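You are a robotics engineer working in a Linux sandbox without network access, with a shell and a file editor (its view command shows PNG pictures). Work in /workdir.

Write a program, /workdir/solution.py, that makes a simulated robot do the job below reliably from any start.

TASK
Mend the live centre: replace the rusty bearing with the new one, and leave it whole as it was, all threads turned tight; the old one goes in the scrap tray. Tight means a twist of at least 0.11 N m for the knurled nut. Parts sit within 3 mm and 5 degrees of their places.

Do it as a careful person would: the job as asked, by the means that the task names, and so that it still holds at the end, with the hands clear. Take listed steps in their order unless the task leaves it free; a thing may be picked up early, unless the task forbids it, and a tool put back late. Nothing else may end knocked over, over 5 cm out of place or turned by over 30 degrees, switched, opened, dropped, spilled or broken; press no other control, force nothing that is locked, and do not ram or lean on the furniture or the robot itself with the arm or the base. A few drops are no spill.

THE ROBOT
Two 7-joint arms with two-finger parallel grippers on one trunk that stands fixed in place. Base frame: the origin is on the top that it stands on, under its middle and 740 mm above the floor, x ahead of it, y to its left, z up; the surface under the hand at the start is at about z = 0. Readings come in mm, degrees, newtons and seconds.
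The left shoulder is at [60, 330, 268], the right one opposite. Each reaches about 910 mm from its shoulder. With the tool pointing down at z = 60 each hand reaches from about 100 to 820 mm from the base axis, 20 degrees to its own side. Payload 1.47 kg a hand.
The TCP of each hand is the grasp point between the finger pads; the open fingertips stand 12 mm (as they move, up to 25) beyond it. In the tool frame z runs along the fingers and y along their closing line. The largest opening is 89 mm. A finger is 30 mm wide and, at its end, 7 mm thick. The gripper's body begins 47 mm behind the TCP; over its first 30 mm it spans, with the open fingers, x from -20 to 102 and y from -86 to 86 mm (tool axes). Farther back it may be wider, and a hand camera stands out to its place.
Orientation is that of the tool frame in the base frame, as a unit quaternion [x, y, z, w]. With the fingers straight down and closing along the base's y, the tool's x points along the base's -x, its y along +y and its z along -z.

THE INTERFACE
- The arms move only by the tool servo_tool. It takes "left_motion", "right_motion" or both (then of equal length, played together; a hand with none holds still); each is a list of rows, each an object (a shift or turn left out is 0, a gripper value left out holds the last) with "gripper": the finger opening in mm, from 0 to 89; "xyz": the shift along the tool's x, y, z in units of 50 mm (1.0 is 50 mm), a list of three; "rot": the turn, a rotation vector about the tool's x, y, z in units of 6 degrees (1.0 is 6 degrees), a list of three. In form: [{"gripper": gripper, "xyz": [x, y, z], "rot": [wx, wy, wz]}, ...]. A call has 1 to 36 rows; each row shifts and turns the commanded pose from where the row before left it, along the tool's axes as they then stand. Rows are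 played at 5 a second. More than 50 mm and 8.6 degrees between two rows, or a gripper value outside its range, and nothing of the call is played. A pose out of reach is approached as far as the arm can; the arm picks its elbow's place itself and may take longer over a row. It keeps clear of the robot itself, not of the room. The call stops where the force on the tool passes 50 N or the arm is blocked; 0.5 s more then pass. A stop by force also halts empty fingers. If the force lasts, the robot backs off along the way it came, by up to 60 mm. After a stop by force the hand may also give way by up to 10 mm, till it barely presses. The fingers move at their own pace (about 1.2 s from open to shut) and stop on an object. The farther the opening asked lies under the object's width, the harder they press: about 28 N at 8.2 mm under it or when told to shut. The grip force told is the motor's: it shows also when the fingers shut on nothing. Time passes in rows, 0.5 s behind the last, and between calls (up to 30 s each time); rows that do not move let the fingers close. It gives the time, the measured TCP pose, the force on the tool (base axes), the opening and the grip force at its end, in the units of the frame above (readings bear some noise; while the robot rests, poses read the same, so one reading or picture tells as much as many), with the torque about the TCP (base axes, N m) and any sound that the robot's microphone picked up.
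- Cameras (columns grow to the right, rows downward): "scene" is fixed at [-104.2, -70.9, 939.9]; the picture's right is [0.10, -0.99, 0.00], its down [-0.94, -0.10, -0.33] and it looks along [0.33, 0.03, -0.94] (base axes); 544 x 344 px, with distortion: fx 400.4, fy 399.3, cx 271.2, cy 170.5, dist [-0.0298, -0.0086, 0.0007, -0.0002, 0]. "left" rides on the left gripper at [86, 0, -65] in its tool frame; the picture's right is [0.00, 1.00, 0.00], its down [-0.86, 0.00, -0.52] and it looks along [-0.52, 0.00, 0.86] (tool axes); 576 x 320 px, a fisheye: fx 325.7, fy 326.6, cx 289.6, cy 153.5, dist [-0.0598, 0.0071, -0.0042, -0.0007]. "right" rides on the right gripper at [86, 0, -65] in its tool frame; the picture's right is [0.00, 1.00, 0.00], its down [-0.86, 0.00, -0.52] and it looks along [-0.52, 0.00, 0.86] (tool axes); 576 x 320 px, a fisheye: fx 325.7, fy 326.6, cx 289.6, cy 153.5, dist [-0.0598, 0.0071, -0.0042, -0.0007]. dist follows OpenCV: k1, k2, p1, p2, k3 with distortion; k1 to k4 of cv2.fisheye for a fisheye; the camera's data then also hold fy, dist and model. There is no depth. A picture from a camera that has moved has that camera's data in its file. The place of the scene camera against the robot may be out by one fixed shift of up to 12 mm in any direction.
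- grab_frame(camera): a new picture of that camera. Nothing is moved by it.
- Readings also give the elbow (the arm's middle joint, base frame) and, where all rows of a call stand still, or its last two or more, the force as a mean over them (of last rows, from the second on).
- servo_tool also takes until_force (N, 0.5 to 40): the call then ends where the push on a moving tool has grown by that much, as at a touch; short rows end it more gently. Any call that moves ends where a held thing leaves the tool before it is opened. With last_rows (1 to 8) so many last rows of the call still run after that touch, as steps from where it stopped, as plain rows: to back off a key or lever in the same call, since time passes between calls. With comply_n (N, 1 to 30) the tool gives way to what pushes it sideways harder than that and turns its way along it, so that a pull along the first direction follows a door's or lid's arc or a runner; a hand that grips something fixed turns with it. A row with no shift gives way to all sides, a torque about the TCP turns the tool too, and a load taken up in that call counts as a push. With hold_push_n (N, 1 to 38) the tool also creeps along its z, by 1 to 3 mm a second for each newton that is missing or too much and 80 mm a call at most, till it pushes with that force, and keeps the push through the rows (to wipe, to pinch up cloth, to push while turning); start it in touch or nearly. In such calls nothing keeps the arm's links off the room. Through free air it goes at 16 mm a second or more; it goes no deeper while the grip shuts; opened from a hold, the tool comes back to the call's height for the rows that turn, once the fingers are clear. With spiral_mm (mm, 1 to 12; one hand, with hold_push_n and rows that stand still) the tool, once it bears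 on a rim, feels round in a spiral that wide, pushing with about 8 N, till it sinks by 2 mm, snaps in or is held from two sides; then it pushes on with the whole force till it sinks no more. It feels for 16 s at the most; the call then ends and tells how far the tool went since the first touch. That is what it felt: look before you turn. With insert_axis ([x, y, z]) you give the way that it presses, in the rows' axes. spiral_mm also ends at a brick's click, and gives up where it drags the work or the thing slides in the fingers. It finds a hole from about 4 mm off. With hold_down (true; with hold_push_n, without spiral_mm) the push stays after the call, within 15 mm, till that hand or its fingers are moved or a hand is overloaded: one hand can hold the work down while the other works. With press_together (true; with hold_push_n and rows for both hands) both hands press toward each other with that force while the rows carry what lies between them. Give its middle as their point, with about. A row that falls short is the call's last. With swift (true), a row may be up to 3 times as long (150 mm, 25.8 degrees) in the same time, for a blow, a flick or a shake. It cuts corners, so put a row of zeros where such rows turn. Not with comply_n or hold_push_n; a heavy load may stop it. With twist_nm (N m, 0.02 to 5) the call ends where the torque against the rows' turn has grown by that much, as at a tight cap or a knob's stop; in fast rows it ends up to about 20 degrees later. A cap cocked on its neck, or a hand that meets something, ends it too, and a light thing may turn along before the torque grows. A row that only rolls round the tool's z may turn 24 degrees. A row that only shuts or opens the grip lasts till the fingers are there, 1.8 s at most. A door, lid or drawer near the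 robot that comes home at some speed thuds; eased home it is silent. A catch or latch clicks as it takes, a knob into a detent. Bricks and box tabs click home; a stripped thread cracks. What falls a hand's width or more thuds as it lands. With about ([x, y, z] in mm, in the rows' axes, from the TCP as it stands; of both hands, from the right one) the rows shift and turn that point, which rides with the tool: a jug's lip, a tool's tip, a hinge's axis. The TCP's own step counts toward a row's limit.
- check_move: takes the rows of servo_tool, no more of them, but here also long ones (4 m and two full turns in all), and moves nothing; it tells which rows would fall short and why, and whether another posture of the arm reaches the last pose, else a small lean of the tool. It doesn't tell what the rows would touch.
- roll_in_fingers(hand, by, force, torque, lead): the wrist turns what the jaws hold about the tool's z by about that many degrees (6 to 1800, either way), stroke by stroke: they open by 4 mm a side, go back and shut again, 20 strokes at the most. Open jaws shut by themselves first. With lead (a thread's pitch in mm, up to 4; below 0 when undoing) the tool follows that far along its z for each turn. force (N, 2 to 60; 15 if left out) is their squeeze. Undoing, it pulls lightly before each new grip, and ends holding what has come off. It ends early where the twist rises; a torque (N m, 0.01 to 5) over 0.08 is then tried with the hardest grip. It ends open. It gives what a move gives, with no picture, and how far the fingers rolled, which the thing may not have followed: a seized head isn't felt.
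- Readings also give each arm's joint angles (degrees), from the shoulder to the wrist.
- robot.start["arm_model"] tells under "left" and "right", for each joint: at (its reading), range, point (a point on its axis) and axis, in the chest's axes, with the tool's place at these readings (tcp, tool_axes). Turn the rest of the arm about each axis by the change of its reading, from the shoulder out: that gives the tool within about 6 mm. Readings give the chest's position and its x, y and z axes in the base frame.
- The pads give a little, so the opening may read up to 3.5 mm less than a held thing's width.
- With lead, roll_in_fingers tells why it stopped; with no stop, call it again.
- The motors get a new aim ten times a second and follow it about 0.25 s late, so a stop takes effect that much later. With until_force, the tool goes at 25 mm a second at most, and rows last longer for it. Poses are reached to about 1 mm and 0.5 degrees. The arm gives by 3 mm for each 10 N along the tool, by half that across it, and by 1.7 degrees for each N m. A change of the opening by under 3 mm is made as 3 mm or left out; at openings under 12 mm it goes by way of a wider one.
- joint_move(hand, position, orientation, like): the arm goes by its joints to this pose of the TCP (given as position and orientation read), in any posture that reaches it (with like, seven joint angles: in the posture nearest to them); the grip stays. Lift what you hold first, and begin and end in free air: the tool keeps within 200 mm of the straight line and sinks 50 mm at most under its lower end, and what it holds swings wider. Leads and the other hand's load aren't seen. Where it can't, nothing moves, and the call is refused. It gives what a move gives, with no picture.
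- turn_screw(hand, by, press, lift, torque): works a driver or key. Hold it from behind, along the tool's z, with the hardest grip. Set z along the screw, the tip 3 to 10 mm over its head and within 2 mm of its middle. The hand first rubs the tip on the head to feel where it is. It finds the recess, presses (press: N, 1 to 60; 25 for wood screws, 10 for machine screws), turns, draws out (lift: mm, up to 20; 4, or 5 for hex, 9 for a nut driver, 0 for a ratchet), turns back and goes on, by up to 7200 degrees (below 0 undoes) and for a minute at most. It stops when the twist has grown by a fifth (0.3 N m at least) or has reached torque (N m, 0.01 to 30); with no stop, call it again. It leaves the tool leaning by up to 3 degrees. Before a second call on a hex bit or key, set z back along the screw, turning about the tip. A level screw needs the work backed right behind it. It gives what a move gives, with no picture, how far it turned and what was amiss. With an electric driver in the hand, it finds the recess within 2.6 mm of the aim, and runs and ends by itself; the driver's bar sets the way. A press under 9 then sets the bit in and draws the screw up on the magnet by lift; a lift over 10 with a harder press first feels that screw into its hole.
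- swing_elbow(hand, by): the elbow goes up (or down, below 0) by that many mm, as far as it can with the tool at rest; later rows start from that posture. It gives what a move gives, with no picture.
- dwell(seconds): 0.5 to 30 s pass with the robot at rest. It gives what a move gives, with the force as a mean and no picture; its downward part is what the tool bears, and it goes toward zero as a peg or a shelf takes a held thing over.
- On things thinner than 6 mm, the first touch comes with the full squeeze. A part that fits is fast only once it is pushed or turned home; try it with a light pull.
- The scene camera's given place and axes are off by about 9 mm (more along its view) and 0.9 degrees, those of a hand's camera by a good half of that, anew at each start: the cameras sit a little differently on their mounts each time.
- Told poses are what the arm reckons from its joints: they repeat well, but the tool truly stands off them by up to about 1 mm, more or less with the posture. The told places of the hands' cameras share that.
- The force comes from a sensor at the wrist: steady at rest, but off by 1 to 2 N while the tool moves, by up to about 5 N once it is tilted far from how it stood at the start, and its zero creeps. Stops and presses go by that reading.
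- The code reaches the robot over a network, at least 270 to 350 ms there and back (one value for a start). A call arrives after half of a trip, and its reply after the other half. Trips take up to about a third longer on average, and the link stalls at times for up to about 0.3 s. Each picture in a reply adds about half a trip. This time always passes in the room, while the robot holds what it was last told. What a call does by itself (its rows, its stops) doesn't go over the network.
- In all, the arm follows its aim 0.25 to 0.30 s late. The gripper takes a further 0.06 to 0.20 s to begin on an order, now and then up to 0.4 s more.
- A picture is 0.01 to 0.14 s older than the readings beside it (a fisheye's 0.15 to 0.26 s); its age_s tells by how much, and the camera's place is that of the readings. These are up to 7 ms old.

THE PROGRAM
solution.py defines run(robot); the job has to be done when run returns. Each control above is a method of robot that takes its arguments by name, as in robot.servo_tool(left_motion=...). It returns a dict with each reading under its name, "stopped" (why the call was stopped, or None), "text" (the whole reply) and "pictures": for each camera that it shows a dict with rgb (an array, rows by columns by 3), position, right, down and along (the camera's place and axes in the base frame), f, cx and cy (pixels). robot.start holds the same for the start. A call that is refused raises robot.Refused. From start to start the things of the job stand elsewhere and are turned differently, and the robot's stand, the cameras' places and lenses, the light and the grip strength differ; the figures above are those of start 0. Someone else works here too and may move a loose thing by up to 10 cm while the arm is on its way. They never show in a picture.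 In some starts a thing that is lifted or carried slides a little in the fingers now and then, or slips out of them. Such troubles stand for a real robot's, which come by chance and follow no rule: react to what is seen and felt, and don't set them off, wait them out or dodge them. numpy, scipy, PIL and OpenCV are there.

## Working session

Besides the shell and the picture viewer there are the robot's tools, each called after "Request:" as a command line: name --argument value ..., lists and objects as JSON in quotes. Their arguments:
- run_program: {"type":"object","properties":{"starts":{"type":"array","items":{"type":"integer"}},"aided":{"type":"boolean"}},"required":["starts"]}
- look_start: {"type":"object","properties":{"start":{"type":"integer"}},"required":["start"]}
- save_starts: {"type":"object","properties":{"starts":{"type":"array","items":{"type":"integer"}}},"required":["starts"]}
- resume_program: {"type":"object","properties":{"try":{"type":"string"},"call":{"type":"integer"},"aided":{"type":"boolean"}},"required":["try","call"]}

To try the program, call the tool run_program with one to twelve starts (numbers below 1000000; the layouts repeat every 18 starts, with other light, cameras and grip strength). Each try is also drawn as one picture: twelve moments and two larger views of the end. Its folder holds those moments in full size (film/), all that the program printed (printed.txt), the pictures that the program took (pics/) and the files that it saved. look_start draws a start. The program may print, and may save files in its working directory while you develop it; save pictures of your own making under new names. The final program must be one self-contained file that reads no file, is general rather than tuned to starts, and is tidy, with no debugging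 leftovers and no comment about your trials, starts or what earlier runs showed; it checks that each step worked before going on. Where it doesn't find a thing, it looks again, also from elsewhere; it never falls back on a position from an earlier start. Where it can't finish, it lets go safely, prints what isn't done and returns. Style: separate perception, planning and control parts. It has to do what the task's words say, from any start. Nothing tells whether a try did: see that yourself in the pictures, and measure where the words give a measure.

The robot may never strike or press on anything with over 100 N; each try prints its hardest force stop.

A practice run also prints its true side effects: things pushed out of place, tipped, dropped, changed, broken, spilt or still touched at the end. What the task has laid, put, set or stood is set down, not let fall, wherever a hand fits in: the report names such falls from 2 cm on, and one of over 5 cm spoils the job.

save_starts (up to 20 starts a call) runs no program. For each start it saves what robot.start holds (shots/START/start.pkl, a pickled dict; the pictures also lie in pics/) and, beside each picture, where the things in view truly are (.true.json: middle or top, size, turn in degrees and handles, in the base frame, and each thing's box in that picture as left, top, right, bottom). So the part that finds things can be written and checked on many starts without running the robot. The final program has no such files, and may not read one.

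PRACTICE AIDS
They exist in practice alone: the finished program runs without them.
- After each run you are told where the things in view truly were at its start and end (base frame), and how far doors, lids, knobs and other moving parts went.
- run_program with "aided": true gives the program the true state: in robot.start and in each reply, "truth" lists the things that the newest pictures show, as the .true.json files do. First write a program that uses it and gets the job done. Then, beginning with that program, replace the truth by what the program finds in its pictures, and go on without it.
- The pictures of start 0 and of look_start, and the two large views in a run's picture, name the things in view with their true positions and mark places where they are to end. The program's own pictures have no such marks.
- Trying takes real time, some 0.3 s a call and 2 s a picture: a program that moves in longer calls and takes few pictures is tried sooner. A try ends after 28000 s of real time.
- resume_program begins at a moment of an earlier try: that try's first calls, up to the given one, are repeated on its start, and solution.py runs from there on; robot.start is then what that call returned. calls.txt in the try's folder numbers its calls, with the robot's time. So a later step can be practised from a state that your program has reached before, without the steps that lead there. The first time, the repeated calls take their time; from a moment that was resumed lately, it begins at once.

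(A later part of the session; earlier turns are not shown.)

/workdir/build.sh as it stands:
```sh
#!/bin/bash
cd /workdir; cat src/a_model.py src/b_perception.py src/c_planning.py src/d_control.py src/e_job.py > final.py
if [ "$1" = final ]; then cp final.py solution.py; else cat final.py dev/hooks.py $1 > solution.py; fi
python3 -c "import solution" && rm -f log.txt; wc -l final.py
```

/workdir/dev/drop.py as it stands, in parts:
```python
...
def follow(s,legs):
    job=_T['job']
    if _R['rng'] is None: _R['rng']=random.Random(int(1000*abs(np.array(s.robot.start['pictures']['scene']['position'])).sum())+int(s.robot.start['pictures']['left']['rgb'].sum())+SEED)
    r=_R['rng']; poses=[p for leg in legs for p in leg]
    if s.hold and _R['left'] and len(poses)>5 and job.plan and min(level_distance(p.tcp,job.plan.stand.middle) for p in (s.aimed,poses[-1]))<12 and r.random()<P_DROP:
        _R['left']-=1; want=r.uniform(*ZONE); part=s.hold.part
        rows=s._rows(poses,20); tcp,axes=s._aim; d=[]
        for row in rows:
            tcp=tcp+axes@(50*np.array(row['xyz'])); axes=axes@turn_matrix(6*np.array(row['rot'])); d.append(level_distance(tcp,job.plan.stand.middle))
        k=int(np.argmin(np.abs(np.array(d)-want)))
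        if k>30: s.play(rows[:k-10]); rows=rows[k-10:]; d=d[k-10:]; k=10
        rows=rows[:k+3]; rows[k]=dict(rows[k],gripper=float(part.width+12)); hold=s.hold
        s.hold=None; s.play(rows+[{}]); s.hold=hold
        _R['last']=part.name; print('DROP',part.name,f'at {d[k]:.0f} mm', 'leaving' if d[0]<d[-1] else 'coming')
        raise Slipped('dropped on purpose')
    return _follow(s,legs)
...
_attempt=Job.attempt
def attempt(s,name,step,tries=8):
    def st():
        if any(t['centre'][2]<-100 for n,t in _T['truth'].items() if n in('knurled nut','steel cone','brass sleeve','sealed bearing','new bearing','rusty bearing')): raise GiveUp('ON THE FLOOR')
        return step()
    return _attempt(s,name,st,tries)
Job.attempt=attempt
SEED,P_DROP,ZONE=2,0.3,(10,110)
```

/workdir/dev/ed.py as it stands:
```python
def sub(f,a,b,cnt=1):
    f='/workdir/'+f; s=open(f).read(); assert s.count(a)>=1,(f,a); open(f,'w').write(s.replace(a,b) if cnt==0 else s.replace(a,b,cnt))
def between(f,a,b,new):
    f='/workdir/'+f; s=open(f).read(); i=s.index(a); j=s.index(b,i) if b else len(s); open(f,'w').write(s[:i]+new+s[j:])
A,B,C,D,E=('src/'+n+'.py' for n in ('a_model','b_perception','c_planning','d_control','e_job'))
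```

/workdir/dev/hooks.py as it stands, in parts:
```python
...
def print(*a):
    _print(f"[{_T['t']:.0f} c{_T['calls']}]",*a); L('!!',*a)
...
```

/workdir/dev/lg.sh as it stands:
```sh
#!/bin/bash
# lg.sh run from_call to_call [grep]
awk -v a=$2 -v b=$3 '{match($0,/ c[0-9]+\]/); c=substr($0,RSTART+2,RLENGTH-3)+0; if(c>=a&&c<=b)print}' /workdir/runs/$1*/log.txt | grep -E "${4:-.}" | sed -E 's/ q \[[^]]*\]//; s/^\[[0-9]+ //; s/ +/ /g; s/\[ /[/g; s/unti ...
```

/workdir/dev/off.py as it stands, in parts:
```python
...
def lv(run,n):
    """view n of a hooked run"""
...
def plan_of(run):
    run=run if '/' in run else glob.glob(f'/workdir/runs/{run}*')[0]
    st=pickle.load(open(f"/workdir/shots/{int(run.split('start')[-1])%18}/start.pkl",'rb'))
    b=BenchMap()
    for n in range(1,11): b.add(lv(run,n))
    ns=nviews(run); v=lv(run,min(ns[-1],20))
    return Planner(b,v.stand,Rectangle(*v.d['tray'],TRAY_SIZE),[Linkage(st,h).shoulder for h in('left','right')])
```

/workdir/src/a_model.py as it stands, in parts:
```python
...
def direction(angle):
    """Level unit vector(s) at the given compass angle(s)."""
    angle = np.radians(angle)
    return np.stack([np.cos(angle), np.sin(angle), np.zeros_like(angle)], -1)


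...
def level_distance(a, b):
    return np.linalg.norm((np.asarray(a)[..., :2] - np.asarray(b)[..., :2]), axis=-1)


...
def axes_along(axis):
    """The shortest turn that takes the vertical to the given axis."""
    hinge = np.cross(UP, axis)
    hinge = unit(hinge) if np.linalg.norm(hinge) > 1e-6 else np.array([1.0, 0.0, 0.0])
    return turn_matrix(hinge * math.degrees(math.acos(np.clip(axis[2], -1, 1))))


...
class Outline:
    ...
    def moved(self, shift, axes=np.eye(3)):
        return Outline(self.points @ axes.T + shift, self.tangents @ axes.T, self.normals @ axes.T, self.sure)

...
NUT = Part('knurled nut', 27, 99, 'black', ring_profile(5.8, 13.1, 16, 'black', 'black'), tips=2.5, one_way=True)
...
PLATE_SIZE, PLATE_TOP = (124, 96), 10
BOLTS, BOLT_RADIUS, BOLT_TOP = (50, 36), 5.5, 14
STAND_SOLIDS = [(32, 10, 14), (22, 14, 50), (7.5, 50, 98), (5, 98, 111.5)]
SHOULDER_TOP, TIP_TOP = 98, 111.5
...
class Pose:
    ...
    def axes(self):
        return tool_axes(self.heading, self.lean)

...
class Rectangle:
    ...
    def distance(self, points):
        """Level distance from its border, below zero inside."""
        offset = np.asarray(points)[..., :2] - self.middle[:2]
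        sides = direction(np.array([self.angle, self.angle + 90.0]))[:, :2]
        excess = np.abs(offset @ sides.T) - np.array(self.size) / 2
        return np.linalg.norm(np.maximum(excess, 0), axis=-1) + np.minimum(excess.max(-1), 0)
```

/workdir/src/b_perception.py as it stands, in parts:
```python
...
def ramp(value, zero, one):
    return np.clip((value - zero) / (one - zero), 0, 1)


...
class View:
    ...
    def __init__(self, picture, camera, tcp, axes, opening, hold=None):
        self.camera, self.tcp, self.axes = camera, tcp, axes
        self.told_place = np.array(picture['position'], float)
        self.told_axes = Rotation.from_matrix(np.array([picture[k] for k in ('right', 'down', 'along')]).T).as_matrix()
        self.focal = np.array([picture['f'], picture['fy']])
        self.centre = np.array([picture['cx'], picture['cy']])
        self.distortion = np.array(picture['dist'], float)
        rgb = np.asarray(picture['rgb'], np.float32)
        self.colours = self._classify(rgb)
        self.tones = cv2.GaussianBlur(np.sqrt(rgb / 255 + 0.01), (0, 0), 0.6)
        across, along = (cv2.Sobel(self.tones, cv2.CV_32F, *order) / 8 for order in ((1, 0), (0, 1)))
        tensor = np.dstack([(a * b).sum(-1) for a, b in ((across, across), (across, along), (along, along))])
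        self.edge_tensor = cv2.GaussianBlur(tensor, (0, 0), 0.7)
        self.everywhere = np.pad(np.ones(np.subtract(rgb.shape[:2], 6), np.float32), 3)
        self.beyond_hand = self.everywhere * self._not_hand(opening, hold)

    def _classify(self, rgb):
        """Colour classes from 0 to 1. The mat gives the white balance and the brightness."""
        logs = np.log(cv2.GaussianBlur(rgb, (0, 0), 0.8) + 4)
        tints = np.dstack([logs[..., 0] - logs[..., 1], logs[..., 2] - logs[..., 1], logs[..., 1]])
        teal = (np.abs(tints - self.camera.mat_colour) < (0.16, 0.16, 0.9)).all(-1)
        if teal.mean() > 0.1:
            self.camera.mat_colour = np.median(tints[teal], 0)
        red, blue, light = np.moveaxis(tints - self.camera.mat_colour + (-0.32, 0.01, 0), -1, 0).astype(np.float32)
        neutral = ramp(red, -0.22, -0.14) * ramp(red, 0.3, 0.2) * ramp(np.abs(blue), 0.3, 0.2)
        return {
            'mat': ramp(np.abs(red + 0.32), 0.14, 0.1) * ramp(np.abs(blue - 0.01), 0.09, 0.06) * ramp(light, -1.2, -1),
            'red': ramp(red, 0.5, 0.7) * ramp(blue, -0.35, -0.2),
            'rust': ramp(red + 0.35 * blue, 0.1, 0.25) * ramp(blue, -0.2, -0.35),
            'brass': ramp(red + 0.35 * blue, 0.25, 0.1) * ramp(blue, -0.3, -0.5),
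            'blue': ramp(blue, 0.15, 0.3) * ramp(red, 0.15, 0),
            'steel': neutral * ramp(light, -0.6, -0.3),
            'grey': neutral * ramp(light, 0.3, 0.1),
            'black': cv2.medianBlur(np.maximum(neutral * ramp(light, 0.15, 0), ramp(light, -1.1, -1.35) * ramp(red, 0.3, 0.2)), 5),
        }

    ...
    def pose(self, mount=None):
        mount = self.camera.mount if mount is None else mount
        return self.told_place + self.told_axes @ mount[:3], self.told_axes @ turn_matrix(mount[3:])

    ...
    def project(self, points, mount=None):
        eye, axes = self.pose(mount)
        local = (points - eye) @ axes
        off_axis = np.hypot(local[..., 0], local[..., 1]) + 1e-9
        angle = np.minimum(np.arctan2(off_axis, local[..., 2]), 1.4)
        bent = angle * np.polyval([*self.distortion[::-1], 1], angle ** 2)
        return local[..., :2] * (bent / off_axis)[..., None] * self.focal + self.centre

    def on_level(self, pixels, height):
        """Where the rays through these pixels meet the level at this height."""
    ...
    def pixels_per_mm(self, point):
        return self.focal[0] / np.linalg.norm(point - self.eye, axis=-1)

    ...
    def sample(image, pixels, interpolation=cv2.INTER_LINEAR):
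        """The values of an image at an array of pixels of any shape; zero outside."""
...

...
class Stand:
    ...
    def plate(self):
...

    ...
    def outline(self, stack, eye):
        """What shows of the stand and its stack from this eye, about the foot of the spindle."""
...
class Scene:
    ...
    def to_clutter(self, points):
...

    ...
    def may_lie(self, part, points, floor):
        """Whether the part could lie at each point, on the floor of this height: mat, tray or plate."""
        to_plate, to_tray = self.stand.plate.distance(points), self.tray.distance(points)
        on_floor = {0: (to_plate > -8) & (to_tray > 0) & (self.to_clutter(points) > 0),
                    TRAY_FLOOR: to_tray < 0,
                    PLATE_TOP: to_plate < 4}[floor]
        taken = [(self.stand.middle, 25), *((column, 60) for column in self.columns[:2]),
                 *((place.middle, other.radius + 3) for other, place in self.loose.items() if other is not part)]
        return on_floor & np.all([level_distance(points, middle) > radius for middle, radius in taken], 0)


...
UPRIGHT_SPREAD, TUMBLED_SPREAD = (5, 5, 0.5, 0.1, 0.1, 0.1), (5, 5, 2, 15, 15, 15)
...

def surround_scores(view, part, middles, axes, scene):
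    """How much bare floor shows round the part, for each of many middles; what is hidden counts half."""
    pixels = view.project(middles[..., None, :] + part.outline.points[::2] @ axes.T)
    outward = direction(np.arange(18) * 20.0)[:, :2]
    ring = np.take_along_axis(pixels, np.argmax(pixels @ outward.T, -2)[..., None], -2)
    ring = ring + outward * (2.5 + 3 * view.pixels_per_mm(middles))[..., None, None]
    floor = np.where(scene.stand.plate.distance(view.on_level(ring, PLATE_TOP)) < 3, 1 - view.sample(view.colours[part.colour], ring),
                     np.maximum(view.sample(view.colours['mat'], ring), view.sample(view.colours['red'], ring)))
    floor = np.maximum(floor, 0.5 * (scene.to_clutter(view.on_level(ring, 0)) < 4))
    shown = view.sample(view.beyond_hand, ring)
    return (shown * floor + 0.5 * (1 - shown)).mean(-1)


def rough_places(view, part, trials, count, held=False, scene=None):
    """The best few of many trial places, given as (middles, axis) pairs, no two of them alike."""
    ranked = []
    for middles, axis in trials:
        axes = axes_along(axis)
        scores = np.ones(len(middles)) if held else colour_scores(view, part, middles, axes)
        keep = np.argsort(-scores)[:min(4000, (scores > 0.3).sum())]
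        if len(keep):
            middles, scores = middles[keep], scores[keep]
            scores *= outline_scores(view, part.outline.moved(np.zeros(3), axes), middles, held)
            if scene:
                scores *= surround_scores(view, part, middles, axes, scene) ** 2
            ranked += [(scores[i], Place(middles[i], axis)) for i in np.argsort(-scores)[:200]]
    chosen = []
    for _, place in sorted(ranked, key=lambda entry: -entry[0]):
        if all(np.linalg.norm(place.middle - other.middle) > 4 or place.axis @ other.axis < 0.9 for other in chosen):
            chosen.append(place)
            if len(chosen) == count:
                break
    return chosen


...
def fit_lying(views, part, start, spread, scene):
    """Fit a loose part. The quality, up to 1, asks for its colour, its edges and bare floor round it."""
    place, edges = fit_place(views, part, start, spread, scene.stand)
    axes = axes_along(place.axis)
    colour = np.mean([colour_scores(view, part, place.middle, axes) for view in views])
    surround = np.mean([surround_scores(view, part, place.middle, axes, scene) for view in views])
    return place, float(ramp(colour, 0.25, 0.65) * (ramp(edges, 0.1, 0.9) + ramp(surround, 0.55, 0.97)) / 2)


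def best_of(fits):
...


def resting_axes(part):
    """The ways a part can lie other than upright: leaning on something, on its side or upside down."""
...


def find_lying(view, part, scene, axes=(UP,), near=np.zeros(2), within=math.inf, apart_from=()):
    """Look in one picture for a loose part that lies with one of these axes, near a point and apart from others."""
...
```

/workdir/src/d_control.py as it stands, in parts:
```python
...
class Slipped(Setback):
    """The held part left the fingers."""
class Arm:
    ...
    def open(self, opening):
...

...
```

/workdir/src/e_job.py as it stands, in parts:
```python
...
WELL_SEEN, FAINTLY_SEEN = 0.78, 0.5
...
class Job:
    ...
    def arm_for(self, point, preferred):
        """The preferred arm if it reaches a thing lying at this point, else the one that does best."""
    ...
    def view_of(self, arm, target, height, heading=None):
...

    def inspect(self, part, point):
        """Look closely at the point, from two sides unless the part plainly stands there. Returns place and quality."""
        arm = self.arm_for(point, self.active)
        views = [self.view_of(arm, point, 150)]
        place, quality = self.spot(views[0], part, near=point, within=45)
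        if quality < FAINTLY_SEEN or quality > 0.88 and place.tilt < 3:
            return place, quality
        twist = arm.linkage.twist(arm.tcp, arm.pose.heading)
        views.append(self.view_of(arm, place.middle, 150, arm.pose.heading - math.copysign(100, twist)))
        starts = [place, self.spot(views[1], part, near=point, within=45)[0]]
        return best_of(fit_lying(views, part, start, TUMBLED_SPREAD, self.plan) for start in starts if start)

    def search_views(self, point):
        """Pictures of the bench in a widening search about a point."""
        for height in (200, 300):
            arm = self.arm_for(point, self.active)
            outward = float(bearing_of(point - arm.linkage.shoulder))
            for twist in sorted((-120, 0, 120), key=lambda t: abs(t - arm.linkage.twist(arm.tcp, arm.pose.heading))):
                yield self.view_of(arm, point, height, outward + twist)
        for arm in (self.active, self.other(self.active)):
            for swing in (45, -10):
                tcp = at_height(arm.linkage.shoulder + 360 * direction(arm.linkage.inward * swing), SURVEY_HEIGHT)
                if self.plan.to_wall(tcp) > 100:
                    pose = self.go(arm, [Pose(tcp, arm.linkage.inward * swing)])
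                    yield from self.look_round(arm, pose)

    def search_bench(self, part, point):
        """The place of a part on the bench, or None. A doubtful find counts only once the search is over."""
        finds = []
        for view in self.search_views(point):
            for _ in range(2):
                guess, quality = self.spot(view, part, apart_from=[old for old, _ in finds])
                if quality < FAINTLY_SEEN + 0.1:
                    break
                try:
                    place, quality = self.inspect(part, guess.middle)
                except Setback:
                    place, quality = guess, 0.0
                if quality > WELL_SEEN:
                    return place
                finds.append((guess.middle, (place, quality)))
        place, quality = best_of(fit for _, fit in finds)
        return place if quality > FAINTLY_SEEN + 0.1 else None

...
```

View /workdir/pics/m.png

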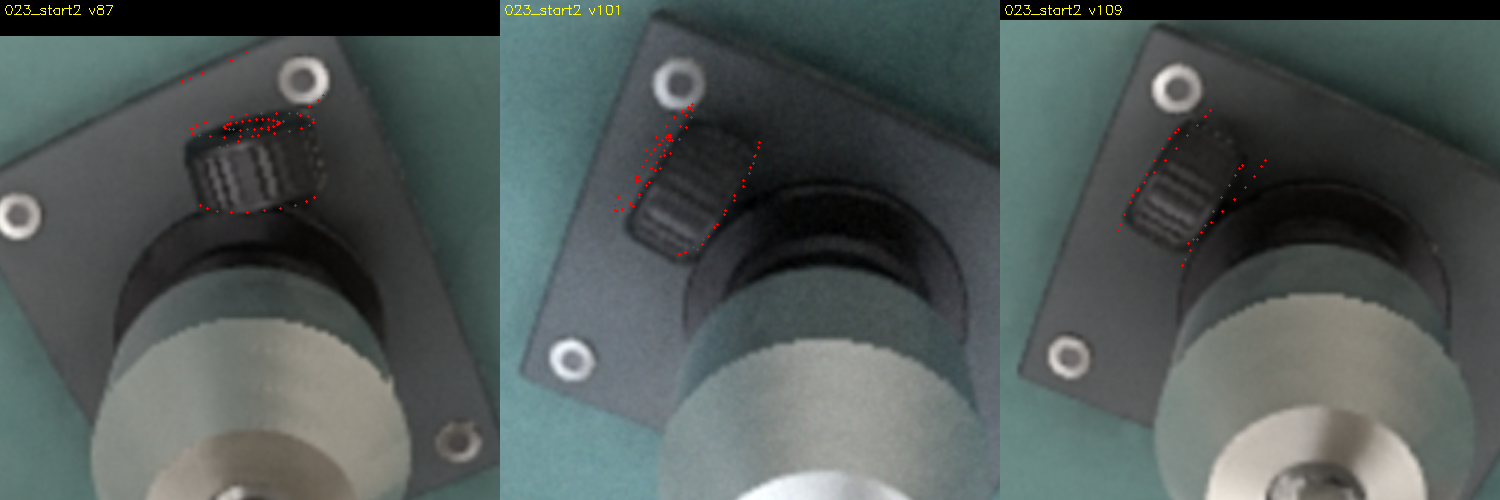

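```bash
cd /workdir && cat > /tmp/e.py <<'EOF'
exec(open('/workdir/dev/ed.py').read())
between(B,'def surround_scores(','def rough_places(','''def surround_scores(view, part, middles, axes, scene):
    """How much bare floor shows round the part, for each of many middles; what is hidden counts half.
    On the dark plate, anything of another colour or lighter than the part's rim passes for floor."""
    pixels = view.project(middles[..., None, :] + part.outline.points[::2] @ axes.T)
    outward = direction(np.arange(18) * 20.0)[:, :2]
    rim = np.take_along_axis(pixels, np.argmax(pixels @ outward.T, -2)[..., None], -2)
    step = outward * (2.5 + 3 * view.pixels_per_mm(middles))[..., None, None]
    ring, on_plate = rim + step, view.on_level(rim + step, PLATE_TOP)
    lighter = ramp(view.sample(view.lightness, ring) - view.sample(view.lightness, rim - 0.3 * step), 0.05, 0.25)
    floor = np.where(scene.stand.plate.distance(on_plate) < 3, np.maximum(1 - view.sample(view.colours[part.colour], ring), lighter),
                     np.maximum(view.sample(view.colours['mat'], ring), view.sample(view.colours['red'], ring)))
    covered = (scene.to_clutter(view.on_level(ring, 0)) < 4) | (level_distance(on_plate, scene.stand.middle) < STAND_SOLIDS[0][0] + 3)
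    shown = view.sample(view.beyond_hand, ring)
    return (shown * np.maximum(floor, 0.5 * covered) + 0.5 * (1 - shown)).mean(-1)


''')
sub(B,"        self.colours = self._classify(rgb)\n","        logs = np.log(cv2.GaussianBlur(rgb, (0, 0), 0.8) + 4)\n        self.lightness, self.colours = logs[..., 1].copy(), self._classify(logs)\n")
sub(B,'''    def _classify(self, rgb):''','''    def _classify(self, logs):''')
sub(B,'''        logs = np.log(cv2.GaussianBlur(rgb, (0, 0), 0.8) + 4)
        tints''','''        tints''')
EOF
python3 /tmp/e.py; cat > dev/p6.py <<'E'
exec(open('/workdir/dev/off.py').read())
def spot(v,part,p,**k):
    a=find_lying(v,part,p,**k); b=find_lying(v,part,p,resting_axes(part),**k); return a,b
f=lambda x:(x[0].middle.round().tolist(),round(x[0].tilt),round(x[1],2)) if x[0] else None
r='/workdir/runs/023_start2'; p=plan_of(r); vs={}
for n in (87,101,109,96,103,99,104):
    v=vs[n]=lv(r,n); p.stack=v.stack; t=time.time()
    a,b=spot(v,NUT,p,near=p.stand.middle,within=100); print(n,f(a),f(b),round(time.time()-t,1)); v.b=b
for pair in ((87,101),(87,109)):
    for n in pair: print(pair,f(fit_lying([vs[k] for k in pair],NUT,vs[n].b[0],TUMBLED_SPREAD,p)))
print('negatives')
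for r in ('023_start10','023_start11','023_start14','023_start21','023_start25','020_start1'):
    r='/workdir/runs/'+r; p=plan_of(r)
    for n in (11,14,16):
        v=lv(r,n); p.stack=v.stack
        a,b=spot(v,NUT,p,near=p.stand.middle,within=100); print(r[-11:],n,f(a),f(b))
E
python3 dev/p6.py
```

```text
87 ([365.0, 306.0, 18.0], 0, 0.61) ([366.0, 306.0, 25.0], 49, 0.75) 10.7
101 ([355.0, 283.0, 18.0], 0, 0.65) ([355.0, 287.0, 23.0], 86, 0.83) 12.1
109 ([367.0, 307.0, 18.0], 0, 0.62) ([370.0, 308.0, 23.0], 94, 0.89) 12.0
96 ([368.0, 310.0, 18.0], 0, 0.68) ([354.0, 287.0, 25.0], 69, 0.7) 1.0
103 ([372.0, 313.0, 18.0], 0, 0.8) ([372.0, 309.0, 23.0], 87, 0.9) 2.1
99 ([369.0, 312.0, 18.0], 0, 0.74) ([343.0, 267.0, 26.0], 51, 0.87) 1.6
104 ([366.0, 316.0, 18.0], 0, 0.71) ([370.0, 310.0, 23.0], 87, 0.89) 2.1
(87, 101) ([366.0, 306.0, 25.0], 47, 0.54)
(87, 101) ([355.0, 288.0, 24.0], 80, 0.82)
(87, 109) ([366.0, 306.0, 25.0], 51, 0.71)
(87, 109) ([371.0, 306.0, 24.0], 96, 0.69)
negatives
023_start10 11 ([246.0, -242.0, 18.0], 0, 0.66) ([246.0, -243.0, 26.0], 52, 0.79)
023_start10 14 ([185.0, -310.0, 18.0], 0, 0.26) ([212.0, -280.0, 23.0], 79, 0.67)
023_start10 16 ([241.0, -242.0, 18.0], 0, 0.47) ([249.0, -253.0, 23.0], 98, 0.75)
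023_start11 11 ([204.0, 295.0, 18.0], 0, 0.44) ([199.0, 294.0, 25.0], 59, 0.77)
023_start11 14 ([134.0, 238.0, 18.0], 0, 0.29) ([167.0, 265.0, 25.0], 52, 0.55)
023_start11 16 ([201.0, 286.0, 18.0], 0, 0.42) ([199.0, 285.0, 23.0], 94, 0.8)
023_start14 11 ([233.0, 63.0, 18.0], 0, 0.52) ([245.0, 67.0, 23.0], 63, 0.91)
023_start14 14 ([201.0, 79.0, 18.0], 0, 0.4) ([204.0, 93.0, 23.0], 89, 0.72)
023_start14 16 ([248.0, 68.0, 18.0], 0, 0.58) ([249.0, 65.0, 25.0], 57, 0.8)
023_start21 11 ([247.0, 144.0, 18.0], 0, 0.68) ([252.0, 148.0, 23.0], 104, 0.77)
023_start21 14 ([251.0, 186.0, 18.0], 0, 0.41) ([184.0, 140.0, 23.0], 78, 0.51)
023_start21 16 ([248.0, 135.0, 18.0], 0, 0.61) ([251.0, 139.0, 23.0], 91, 0.82)
023_start25 11 ([208.0, 196.0, 18.0], 0, 0.49) ([204.0, 187.0, 23.0], 101, 0.81)
023_start25 14 ([149.0, 187.0, 18.0], 0, 0.5) ([151.0, 201.0, 23.0], 107, 0.83)
023_start25 16 ([198.0, 188.0, 18.0], 0, 0.66) ([201.0, 184.0, 23.0], 91, 0.81)
/020_start1 11 ([205.0, -95.0, 18.0], 0, 0.7) ([198.0, -87.0, 25.0], 60, 0.85)
/020_start1 14 ([153.0, -96.0, 18.0], 0, 0.55) ([150.0, -123.0, 23.0], 81, 0.7)
/020_start1 16 ([197.0, -100.0, 18.0], 0, 0.58) ([202.0, -97.0, 23.0], 94, 0.82)
```

```bash
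cd /workdir && cat > /tmp/e.py <<'EOF'
exec(open('/workdir/dev/ed.py').read())
sub(B,"taken = [(self.stand.middle, 25),","taken = [(self.stand.middle, FLANGE_RADIUS + 3),")
sub(B,"< STAND_SOLIDS[0][0] + 3)","< FLANGE_RADIUS + 3)")
sub(A,"STAND_SOLIDS = [(32, 10, 14), (22, 14, 50),","FLANGE_RADIUS, COLLAR_RADIUS = 32, 22\nSTAND_SOLIDS = [(FLANGE_RADIUS, 10, 14), (COLLAR_RADIUS, 14, 50),")
sub(B,'''    axes = axes_along(place.axis)
    colour = np.mean(''','''    axes = axes_along(place.axis)
    points = part.outline.moved(place.middle, axes).points
    if (level_distance(points, scene.stand.middle) < np.where(points[:, 2] < 12.5, FLANGE_RADIUS, COLLAR_RADIUS) - 2.5).any():
        return place, 0.0
    colour = np.mean(''')
EOF
python3 /tmp/e.py; python3 dev/p6.py
```

```text
87 ([325.0, 237.0, 18.0], 0, 0.59) ([366.0, 306.0, 25.0], 49, 0.75) 9.6
101 ([390.0, 299.0, 18.0], 0, 0.33) ([366.0, 303.0, 25.0], 62, 0.81) 11.2
109 ([372.0, 310.0, 18.0], 0, 0.39) ([370.0, 308.0, 23.0], 94, 0.89) 10.8
96 ([373.0, 328.0, 8.0], 0, 0.53) ([369.0, 308.0, 23.0], 90, 0.69) 0.9
103 ([372.0, 313.0, 18.0], 0, 0.8) ([372.0, 309.0, 23.0], 87, 0.9) 2.0
99 ([369.0, 312.0, 18.0], 0, 0.74) ([370.0, 309.0, 23.0], 87, 0.86) 1.6
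104 ([366.0, 316.0, 18.0], 0, 0.71) ([370.0, 310.0, 23.0], 87, 0.89) 2.1
(87, 101) ([366.0, 306.0, 25.0], 47, 0.54)
(87, 101) ([366.0, 303.0, 24.0], 60, 0.57)
(87, 109) ([366.0, 306.0, 25.0], 51, 0.71)
(87, 109) ([371.0, 306.0, 24.0], 96, 0.69)
negatives
023_start10 11 ([258.0, -207.0, 8.0], 0, 0.33) ([264.0, -247.0, 23.0], 93, 0.5)
023_start10 14 ([185.0, -310.0, 18.0], 0, 0.26) ([183.0, -263.0, 23.0], 79, 0.45)
023_start10 16 ([262.0, -304.0, 18.0], 0, 0.26) ([192.0, -212.0, 25.0], 57, 0.48)
023_start11 11 ([214.0, 241.0, 18.0], 0, 0.33) ([217.0, 291.0, 23.0], 104, 0.59)
023_start11 14 ([134.0, 238.0, 18.0], 0, 0.29) ([132.0, 284.0, 23.0], 79, 0.53)
023_start11 16 ([215.0, 335.0, 18.0], 0, 0.24) ([218.0, 286.0, 26.0], 59, 0.49)
023_start14 11 ([265.0, 30.0, 8.0], 0, 0.33) ([271.0, 126.0, 23.0], 92, 0.56)
023_start14 14 ([251.0, 144.0, 18.0], 0, 0.3) ([255.0, 146.0, 14.0], 89, 0.46)
023_start14 16 ([267.0, 131.0, 18.0], 0, 0.26) ([272.0, 85.0, 24.0], 95, 0.48)
023_start21 11 ([199.0, 95.0, 18.0], 0, 0.34) ([265.0, 143.0, 25.0], 52, 0.56)
023_start21 14 ([251.0, 186.0, 18.0], 0, 0.41) ([184.0, 140.0, 23.0], 78, 0.51)
023_start21 16 ([198.0, 96.0, 18.0], 0, 0.26) ([248.0, 195.0, 15.0], 59, 0.51)
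023_start25 11 ([215.0, 142.0, 8.0], 0, 0.36) ([217.0, 191.0, 25.0], 50, 0.64)
023_start25 14 ([193.0, 237.0, 18.0], 0, 0.44) ([128.0, 202.0, 23.0], 81, 0.5)
023_start25 16 ([218.0, 234.0, 18.0], 0, 0.26) ([221.0, 196.0, 23.0], 99, 0.51)
/020_start1 11 ([215.0, -56.0, 8.0], 0, 0.31) ([213.0, -107.0, 23.0], 25, 0.69)
/020_start1 14 ([202.0, -55.0, 8.0], 0, 0.43) ([128.0, -64.0, 23.0], 80, 0.47)
/020_start1 16 ([216.0, -158.0, 8.0], 0, 0.33) ([222.0, -111.0, 24.0], 95, 0.49)
```

```bash
cd /workdir && cat > /tmp/e.py <<'EOF'
exec(open('/workdir/dev/ed.py').read())
between(E,"    def inspect(","    def search_views",'''    def inspect(self, part, guess):
        """Look closely at a guessed place, from two sides unless the part plainly stands there. Returns place and quality."""
        arm = self.arm_for(guess.middle, self.active)
        views = [self.view_of(arm, guess.middle, 150)]
        place, quality = self.spot(views[0], part, near=guess.middle, within=45)
        if quality < FAINTLY_SEEN or quality > 0.88 and place.tilt < 3:
            return place, quality
        twist = arm.linkage.twist(arm.tcp, arm.pose.heading)
        views.append(self.view_of(arm, place.middle, 150, arm.pose.heading - math.copysign(100, twist)))
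        starts = [guess, place, self.spot(views[1], part, near=guess.middle, within=45)[0]]
        return best_of(fit_lying(views, part, start, TUMBLED_SPREAD, self.plan) for start in starts if start)

''')
sub(E,"self.inspect(part, guess.middle)","self.inspect(part, guess)")
sub('dev/drop.py',"""            _R""" if 0 else "def attempt(s,name,step,tries=8):","def attempt(s,name,step,tries=6):")
sub('dev/drop.py',"        raise Slipped('dropped on purpose')","        raise Slipped('DROPPED')")
sub('dev/drop.py',"SEED,P_DROP,ZONE=","""_pr=print
def print(*a):
    if 'DROPPED' in str(a[0]): return
    _pr(*[str(x).split('Not done')[0].replace('Trying to ','') for x in a])
SEED,P_DROP,ZONE=""")
EOF
python3 /tmp/e.py; ./build.sh dev/drop.py
```

```text
1955 final.py
```

Request:
run_program --starts '[2,11,14,3,6,10]' --aided true

```text
start 2: the program ran to its end; ended at 1395 s after 562 calls; force stops 0; side effects: none; picture: runs/024_start2/film.png
truly, at the start (base frame, mm): new bearing middle [379.0, 218.0, 6.0], turned -165.0 degrees; steel cone middle [329.0, 293.0, 74.0], turned -135.0 degrees; knurled nut middle [329.0, 293.0, 107.0], turned -135.0 degrees; centre scrap top [116.0, 138.0, 4.0], turned 111.0 degrees; leaflet middle [518.0, 144.0, 133.0], turned -138.0 degrees; bearing box middle [346.0, -191.0, 11.0], turned -149.0 degrees
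truly, at the end (base frame, mm): steel cone middle [329.0, 293.0, 74.0], turned -134.0 degrees; knurled nut middle [329.0, 293.0, 107.0], turned 117.0 degrees; rusty bearing middle [122.0, 124.0, 10.0], turned -137.0 degrees; centre scrap top [116.0, 138.0, 4.0], turned 111.0 degrees; bearing box middle [346.0, -191.0, 11.0], turned -149.0 degrees; leaflet middle [518.0, 144.0, 133.0], turned -138.0 degrees
[547 c221] DROP new bearing at 76 mm coming
[566 c232]   found P[265.9 195.3   6. ]t0@-50 true [265.0, 196.0, 6.0] 0 d117
[801 c347] DROP knurled nut at 111 mm coming
[980 c417]   found P[362.1 338.5   8. ]t0@87 true [362.0, 335.0, 20.0] 0 d53
[1055 c452] DROP knurled nut at 56 mm coming
[1091 c466]   found P[375.  326.   20.3]t1@162 true [375.0, 327.0, 20.0] 0 d57
[1360 c546] The nut was turned tight with 0.33 N m.
[1387 c560] The live centre is mended and the rusty bearing lies in the scrap tray.

start 11: the program ran to its end; ended at 1072 s after 438 calls; force stops 0; side effects: none; picture: runs/024_start11/film.png
truly, at the start (base frame, mm): new bearing middle [286.0, 268.0, 6.0], turned -162.0 degrees; steel cone middle [175.0, 290.0, 74.0], turned -90.0 degrees; knurled nut middle [175.0, 290.0, 107.0], turned -90.0 degrees; centre scrap top [211.0, 85.0, 4.0], turned 147.0 degrees; leaflet middle [461.0, 300.0, 133.0], turned -95.0 degrees; bearing box middle [530.0, -40.0, 11.0], turned -104.0 degrees; scrap tray middle [211.0, 85.0, 14.0], turned 147.0 degrees; tool box lid middle [569.0, 760.0, 167.0], turned to -0.0 degrees (shut 0.0, open 105.0)
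truly, at the end (base frame, mm): new bearing middle [286.0, 268.0, 6.0], turned -162.0 degrees; steel cone middle [175.0, 290.0, 74.0], turned -90.0 degrees; knurled nut middle [135.0, 128.0, 13.0], turned -49.0 degrees; centre scrap top [211.0, 86.0, 4.0], turned 147.0 degrees; scrap tray middle [211.0, 86.0, 14.0], turned 147.0 degrees
truly, parts that move: tool box lid turns from 0 (shut) to 105 (open) degrees: -0 at the start, -0 to -0 on the way, -0 at the end
[509 c228] DROP knurled nut at 111 mm leaving
[962 c389]   found P[135.4 129.3  16. ]t61@119 true [135.0, 128.0, 13.0] 90 d167
[1014 c408] take off the knurled nut: the fingers met something on their way to the knurled nut.
[1025 c414] take off the knurled nut: the fingers met something on their way to the knurled nut.
[1039 c421] take off the knurled nut: the fingers met something on their way to the knurled nut.
[1052 c428] take off the knurled nut: the fingers met something on their way to the knurled nut.
[1064 c435] take off the knurled nut: the fingers met something on their way to the knurled nut.
[1065 c436] Stopped: could not take off the knurled nut.

start 14: the program ran to its end; ended at 679 s after 361 calls; force stops 0; side effects: none; picture: runs/024_start14/film.png
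truly, at the start (base frame, mm): new bearing middle [104.0, 162.0, 6.0], turned 29.0 degrees; steel cone middle [225.0, 90.0, 74.0], turned -90.0 degrees; knurled nut middle [225.0, 90.0, 107.0], turned -90.0 degrees; centre scrap top [154.0, -60.0, 4.0], turned -121.0 degrees; tool box lid middle [619.0, 560.0, 167.0], turned to -0.0 degrees (shut 0.0, open 105.0); leaflet middle [582.0, 104.0, 133.0], turned -78.0 degrees; tool box middle [620.0, 560.0, 62.0], turned -88.0 degrees
truly, at the end (base frame, mm): new bearing middle [249.0, 221.0, 6.0], turned -1.0 degrees; brass sleeve middle [333.0, 231.0, 7.0], turned 85.0 degrees; sealed bearing middle [346.0, 6.0, 6.0], turned -108.0 degrees; steel cone middle [204.0, 360.0, 24.0], turned -113.0 degrees; knurled nut middle [345.0, 103.0, 8.0], turned -78.0 degrees; rusty bearing middle [151.0, -68.0, 10.0], turned -38.0 degrees; centre scrap top [154.0, -60.0, 4.0], turned -121.0 degrees; scrap tray middle [154.0, -60.0, 14.0], turned -121.0 degrees; leaflet middle [582.0, 104.0, 133.0], turned -78.0 degrees
truly, parts that move: tool box lid turns from 0 (shut) to 105 (open) degrees: -0 at the start, -0 to -0 on the way, -0 at the end
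[347 c134] DROP steel cone at 61 mm leaving
[439 c157]   found P[203.8 359.5  23.6]t0@-21 true [204.0, 360.0, 24.0] 0 d271
[498 c185] DROP brass sleeve at 22 mm leaving
[524 c199]   found P[241.1 171.2   9.9]t93@83 true [241.0, 173.0, 12.0] 90 d85
[647 c277] fit the new bearing: the right hand finds no way to where it is needed.
[647 c292] fit the new bearing: the right hand finds no way to where it is needed.
[647 c307] fit the new bearing: the right hand finds no way to where it is needed.
[647 c322] fit the new bearing: the right hand finds no way to where it is needed.
[647 c337] fit the new bearing: the right hand finds no way to where it is needed.
[647 c352] fit the new bearing: the right hand finds no way to where it is needed.
[647 c352] Stopped: could not fit the new bearing.

start 3: the program ran to its end; ended at 2411 s after 795 calls; force stops 0; side effects: none; picture: runs/024_start3/film.png
truly, at the start (base frame, mm): new bearing middle [230.0, 3.0, 6.0], turned -69.0 degrees; steel cone middle [225.0, 140.0, 74.0], turned -90.0 degrees; knurled nut middle [225.0, 140.0, 107.0], turned -90.0 degrees; centre scrap top [115.0, -139.0, 4.0], turned -68.0 degrees; leaflet middle [536.0, 105.0, 133.0], turned -72.0 degrees; bearing box middle [580.0, -190.0, 11.0], turned -104.0 degrees
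truly, at the end (base frame, mm): new bearing middle [176.0, -126.0, 15.0], turned -104.0 degrees; brass sleeve middle [346.0, 116.0, 7.0], turned -80.0 degrees; sealed bearing middle [273.0, -77.0, 6.0], turned -111.0 degrees; steel cone middle [333.0, 19.0, 24.0], turned -111.0 degrees; knurled nut middle [266.0, 311.0, 8.0], turned -70.0 degrees; rusty bearing middle [116.0, -123.0, 10.0], turned -132.0 degrees; centre scrap top [111.0, -142.0, 4.0], turned -70.0 degrees; leaflet middle [526.0, 102.0, 133.0], turned -71.0 degrees; tool box lid middle [619.0, 610.0, 167.0], turned to -0.0 degrees (shut 0.0, open 105.0)
truly, parts that move: tool box lid turns from 0 (shut) to 105 (open) degrees: -0 at the start, -0 to -0 on the way, -0 at the end
[318 c115] DROP knurled nut at 34 mm leaving
[346 c126]   found P[265.3 310.1   8. ]t0@-174 true [266.0, 311.0, 8.0] 0 d176
[545 c217] DROP new bearing at 12 mm coming
[1010 c370]   found on shaft true [176.0, -126.0, 15.0] 90 d270
[1071 c391] fit the new bearing: the fingers shut to 18 mm, not on the new bearing.
[1427 c496]   found P[ 179.2 -127.9   17.1]t61@166 true [176.0, -126.0, 15.0] 90 d270
[1482 c512] fit the new bearing: the new bearing is no longer where it was.
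[1826 c614]   found nothing true [176.0, -126.0, 15.0] 90 d270
[1826 c614] fit the new bearing: the left hand finds no way to where it is needed.
[1858 c623]   found P[ 175.4 -125.2   15.2]t49@148 true [176.0, -126.0, 15.0] 90 d270
[1904 c641] fit the new bearing: the new bearing is no longer where it was.
[2387 c793]   found nothing true [176.0, -126.0, 15.0] 90 d270
[2387 c793] fit the new bearing: the new bearing is nowhere to be seen.
[2387 c793] Stopped: could not fit the new bearing.

start 6: the program ran to its end; ended at 4854 s after 1357 calls; force stops 0; side effects: none; picture: runs/024_start6/film.png
truly, at the start (base frame, mm): new bearing middle [257.0, -306.0, 6.0], turned -106.0 degrees; steel cone middle [225.0, -160.0, 74.0], turned -90.0 degrees; knurled nut middle [225.0, -160.0, 107.0], turned -90.0 degrees; centre scrap top [235.0, -494.0, 4.0], turned -68.0 degrees; bearing box middle [580.0, -490.0, 11.0], turned -104.0 degrees; leaflet middle [519.0, -186.0, 133.0], turned -109.0 degrees; scrap tray middle [235.0, -494.0, 14.0], turned -68.0 degrees
truly, at the end (base frame, mm): new bearing middle [257.0, -306.0, 6.0], turned -106.0 degrees; steel cone middle [232.0, -154.0, 102.0], turned -87.0 degrees; knurled nut middle [229.0, -80.0, 8.0], turned -54.0 degrees; rusty bearing middle [225.0, -160.0, 56.0], turned -90.0 degrees; centre scrap top [235.0, -494.0, 4.0], turned -68.0 degrees
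truly, parts that move: tool box lid turns from 0 (shut) to 105 (open) degrees: -0 at the start, -0 to -0 on the way, -0 at the end
[312 c108] DROP knurled nut at 78 mm leaving
[347 c122]   found P[229.3 -80.3   7.6]t1@-124 true [229.0, -80.0, 8.0] 0 d80
[373 c133] DROP steel cone at 28 mm leaving
[1197 c405]   found on shaft true [233.0, -154.0, 102.0] 25 d10
[1274 c426] take off the steel cone: the fingers met something on their way to the steel cone.
[2161 c667]   found on shaft true [232.0, -154.0, 102.0] 24 d9
[2197 c676] take off the steel cone: the fingers met something on their way to the steel cone.
[3114 c920]   found on shaft true [232.0, -154.0, 102.0] 23 d9
[3152 c926] take off the steel cone: the fingers met something on their way to the steel cone.
[3982 c1142]   found on shaft true [232.0, -154.0, 102.0] 23 d9
[4010 c1148] take off the steel cone: the fingers met something on their way to the steel cone.
[4781 c1337]   found on shaft true [232.0, -154.0, 102.0] 23 d9
[4845 c1354] take off the steel cone: the fingers met something on their way to the steel cone.
[4847 c1355] Stopped: could not take off the steel cone.

start 10: the program ran to its end; ended at 1347 s after 566 calls; force stops 0; side effects: none; picture: runs/024_start10/film.png
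truly, at the start (base frame, mm): new bearing middle [294.0, -291.0, 6.0], turned 95.0 degrees; steel cone middle [225.0, -260.0, 74.0], turned -90.0 degrees; knurled nut middle [225.0, -260.0, 107.0], turned -90.0 degrees; centre scrap top [186.0, -540.0, 4.0], turned -72.0 degrees; tool box lid middle [619.0, 210.0, 167.0], turned to -0.0 degrees (shut 0.0, open 105.0); leaflet middle [484.0, -253.0, 133.0], turned -94.0 degrees; scrap tray middle [186.0, -540.0, 14.0], turned -72.0 degrees; bearing box middle [580.0, -590.0, 11.0], turned -104.0 degrees; tool box middle [620.0, 210.0, 62.0], turned -88.0 degrees
truly, at the end (base frame, mm): steel cone middle [225.0, -260.0, 74.0], turned -89.0 degrees; knurled nut middle [225.0, -260.0, 107.0], turned 5.0 degrees; rusty bearing middle [188.0, -537.0, 10.0], turned 134.0 degrees; centre scrap top [186.0, -540.0, 4.0], turned -72.0 degrees; leaflet middle [484.0, -253.0, 133.0], turned -94.0 degrees; scrap tray middle [186.0, -540.0, 14.0], turned -72.0 degrees
truly, parts that move: tool box lid turns from 0 (shut) to 105 (open) degrees: -0 at the start, -0 to -0 on the way, -0 at the end
[443 c180] DROP brass sleeve at 69 mm leaving
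[462 c191]   found P[ 249.4 -208.5   16.9]t0@-48 true [250.0, -209.0, 19.0] 0 d57
[756 c325] fit the new bearing: the new bearing does not go down the spindle.
[826 c358] DROP brass sleeve at 102 mm coming
[845 c369]   found P[ 274.4 -165.6    6.9]t0@-44 true [275.0, -166.0, 7.0] 0 d107
[870 c382] DROP brass sleeve at 98 mm coming
[889 c393]   found P[ 283.2 -165.8    6.8]t0@-67 true [283.0, -166.0, 7.0] 0 d111
[1309 c549] The nut was turned tight with 0.21 N m.
[1339 c564] The live centre is mended and the rusty bearing lies in the scrap tray.
```

```bash
cd /workdir && W=260 dev/lg.sh 024_start14 245 266; echo; W=230 dev/lg.sh 024_start10 295 326
```

```text
c245] r 3 [103.7 161.8 58.5] h160 l10.0 F [-0.5 1.1 0.5] Tz 0.03 op 47.7 
c246] r 14 {'uf': 5} [103.2 161.4 28.4] h160 l10.0 F [-0.5 0.9 0.2] Tz 0.02 op 47.7 
c247] r 3 [103.1 161.5 28.6] h160 l10.0 F [-0.2 1.2 0.5] Tz 0.03 op 31.4 
c248] = learn_hold v52 -> (H[-4.6 0. 22. ]u10.0s[-5.3 -0.6 22. ]u9.0 0.78) TRUE[104.0, 161.0, 6.0]t0inhand[-4.9 -0.2 22.1]
c249] r 17 {'uf': 20} [102.4 162. 88.4] h160 l10.0 F [-0.5 0.8 -0.3] Tz 0.02 op 31.4 
c250] r 3 [102.4 161.9 88.4] h160 l10.0 F [-0.6 0.7 -0.4] Tz 0.02 op 31.4 
c251] = find_in_hand v53 -> (H[-4.6 0. 22. ]u10.0s[-5.3 -0.6 22. ]u9.0 0.69) TRUE[103.0, 161.0, 66.0]t0inhand[-4.8 -0.7 21.9]
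c251] > lay_aside right
c252] check: right hand would fall short: row 13, 14, 15 (row 13: joint 6 at its end (1 is at the shoulder); short by 9.0 mm and 0.0 degrees; another posture of the arm reaches the last pose)
c253] check: right hand would fall short: row 13, 14, 15 (row 13: joint 6 at its end (1 is at the shoulder); short by 14.0 mm and 1.0 degrees; another posture of the arm reaches the last pose)
c254] check: right hand would fall short: row 13, 14, 15 (row 13: joint 6 at its end (1 is at the shoulder); short by 8.0 mm and 0.0 degrees; another posture of the arm reaches the last pose)
c256] r 16 [248.4 221.8 87.7] h130 l9.9 F [-0.7 0.8 -0.3] Tz 0.01 op 31.4 
c256] > set_down right [248.9 222.2 28.5]h130l10
c257] = find_in_hand v54 -> (H[-4.6 0. 22. ]u10.0s[-5.3 -0.6 22. ]u9.0 0.72) TRUE[249.0, 221.0, 65.0]t0inhand[-4.9 0. 22.2]
c258] r 12 {'uf': 5} [248.6 222.2 39.1] h130 l9.9 F [-0.6 0.9 -0.1] Tz 0.02 op 31.4 
c259] r 18 {'uf': 3.0} [248.8 222.5 28.7] h130 l9.9 F [-0.8 1.2 0.6] Tz 0.02 op 31.4 STOP14 force on the t 
c260] r 2 [248.8 222.5 28.7] h130 l9.9 F [-0.3 0.7 0.5] Tz 0.01 op 47.7 
c261] r 4 [248.8 222.1 82.9] h130 l10.0 F [-0.6 0.8 -0.2] Tz 0.01 op 47.7 
c262] = find_lying v55 new bearing -> (P[249.8 221.1 5.9]t0@152 0.99) TRUE[249.0, 221.0, 6.0]t0
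c262] > pick new bearing right
c263] check: right hand would fall short: row 12, 13, 14, 15 (row 12: joint 6 at its end (1 is at the shoulder); short by 3.0 mm and 2.0 degrees; another posture of the arm reaches the last pose)
c264] check: right hand would fall short: row 10, 11, 12, 13, 14, 15 (row 10: joint 6 at its end (1 is at the shoulder); short by 3.0 mm and 2.0 degrees; another posture of the arm reaches the last pose)
c265] check: right hand would fall short: row 13, 14, 15 (row 13: joint 6 at its end (1 is at the shoulder); short by 2.0 mm and 4.0 degrees; another posture of the arm reaches the last pose)
c266] check: right hand would fall short: row 9, 10, 11, 12, 13, 14, 15 (row 9: joint 6 at its end (1 is at the shoulder); short by 3.0 mm and 4.0 degrees; another posture of the arm reaches the last pose)

c295] l 31 [293. -292.6 86.3] h-170 l0.1 F [-0.1 -0.2 0. ] Tz 0.0 op 47.5 
c296] = find_lying v56 new bearing -> (P[293.9 -291.4 6. ]t0@-145 0.89) TRUE[294.0, -291.0, 6.0]t0
c296] > take left new bearing [293.9 -291.4 26.5]h-170l0
c297] l 3 [292.4 -291.5 56.2] h-170 l0.1 F [-0.2 -0.4 -0.2] Tz 0.0 op 48.0 
c298] l 3 [293.3 -292.2 56.2] h-170 l0.1 F [-0.2 -0.3 0. ] Tz 0.0 op 47.5 
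c299] l 3 [294.1 -291.2 57. ] h-170 l-0.2 F [-0.2 -0.2 0. ] Tz 0.0 op 47.5 
c300] l 15 {'uf': 5} [293.3 -291. 26.5] h-170 l-0.2 F [-0.1 -0.3 -0.1] Tz 0.0 op 47.5 
c301] l 3 [293.4 -291. 26.7] h-170 l0.1 F [-0.1 -0.1 0.2] Tz 0.0 op 31.9 
c302] = learn_hold v57 -> (H[-0.5 -0. 20.5]u-0.2s[-1.1 0.4 20.5]u-0.7 0.82) TRUE[294.0, -291.0, 6.0]t0inhand[-0.6 -0.1 20.7]
c303] l 17 {'uf': 20} [294.1 -291. 86.9] h-170 l0.1 F [-0.2 -0.2 -0.6] Tz 0.0 op 31.9 
c304] l 3 [294.1 -291. 86.7] h-170 l0.1 F [-0.2 -0.2 -0.5] Tz 0.0 op 31.9 
c305] = find_in_hand v58 -> (H[-0.5 -0. 20.5]u-0.2s[-1.1 0.4 20.5]u-0.7 0.72) TRUE[295.0, -291.0, 66.0]t0inhand[-0.9 -0.1 20.7]
c307] l 33 [224. -260.5 147.4] h-59 l-0.4 F [-0.1 -0.3 -0.5] Tz 0.0 op 31.9 
c308] = find_in_hand v59 -> (H[-0.5 -0. 21.9]u-0.2s[-1.1 0.2 21.9]u-0.2 0.88) TRUE[224.0, -260.0, 126.0]t0inhand[-0.3 -0.2 21.4]
c308] = align_stand v59 -> ([224.7 -260.3 -0.4]a90.3 0.87)
c309] l 3 [224.3 -260.6 144.2] h-59 l-0.4 F [-0.1 -0.4 -0.5] Tz 0.0 op 31.9 
c310] l 3 [224.3 -260.6 144.2] h-59 l-0.4 F [0. -0.2 -0.5] Tz 0.0 op 31.7 
c311] l 3 [224.9 -261.4 144.1] h-59 l0.1 F [0. -0.3 -0.5] Tz 0.0 op 31.7 
c312] l 3 [224.9 -259.8 145.1] h-59 l-0.4 F [-0.1 -0.3 -0.4] Tz 0.0 op 31.7 
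c312] > thread_on left 50
c313] l 36 {'uf': 3.0} [225. -260.2 101.4] h-59 l-0.4 F [-0.1 -0.4 -0.5] Tz 0.0 op 31.7 
c314] l 23 {'uf': 3.0} [224.5 -260. 76.6] h-59 l-0.4 F [0.1 -0.6 -0.2] Tz 0.0 op 31.7 
c315] = find_in_hand v60 -> (H[-0.5 -0. 21.9]u-0.2s[-1.1 0.2 21.9]u-0.2 0.89) TRUE[225.0, -260.0, 56.0]t0inhand[0.4 -0.5 20.6]
c316] l 20 {'uf': 20} [224.5 -260.3 148. ] h-59 l-0.3 F [0.1 -0.5 -0.6] Tz 0.0 op 31.7 
c317] l 3 [224.5 -260.3 147.9] h-59 l-0.3 F [0. -0.4 -0.6] Tz 0.0 op 31.7 
c317] > lay_aside left
c319] l 18 [165.3 -56. 89.2] h-60 l-0.5 F [-0.2 -0.4 -0.5] Tz 0.0 op 31.7 
c319] > set_down left [164.7 -56.4 27.9]h-60l-0
c320] = find_in_hand v61 -> (H[-0.5 -0. 21.1]u-0.2s[-1.1 -0.1 21.1]u0.8 0.81) TRUE[165.0, -56.0, 69.0]t1inhand[0. 0.3 20.2]
c321] l 13 {'uf': 5} [165.3 -55.9 37.4] h-60 l0.1 F [-0.1 -0.4 -0.5] Tz 0.0 op 31.7 
c322] l 18 {'uf': 3.0} [165.5 -56.1 26.8] h-60 l0.1 F [0. -0.8 0.4] Tz 0.0 op 31.7 STOP14 force on the to 
c323] l 2 [165.5 -56. 26.8] h-60 l0.1 F [-0.1 -0.4 0.1] Tz 0.0 op 48.0 
c324] l 4 [165.9 -56.2 83. ] h-60 l-0.3 F [0. -0.5 -0.3] Tz 0.0 op 48.0 
c325] = find_lying v62 new bearing -> (P[165.6 -55.7 6. ]t0@-68 1.00) TRUE[165.0, -56.0, 6.0]t0
c325] !! fit the new bearing: the new bearing does not go down the spindle.
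c325] > line_up new bearing
c325] > pick new bearing left
```

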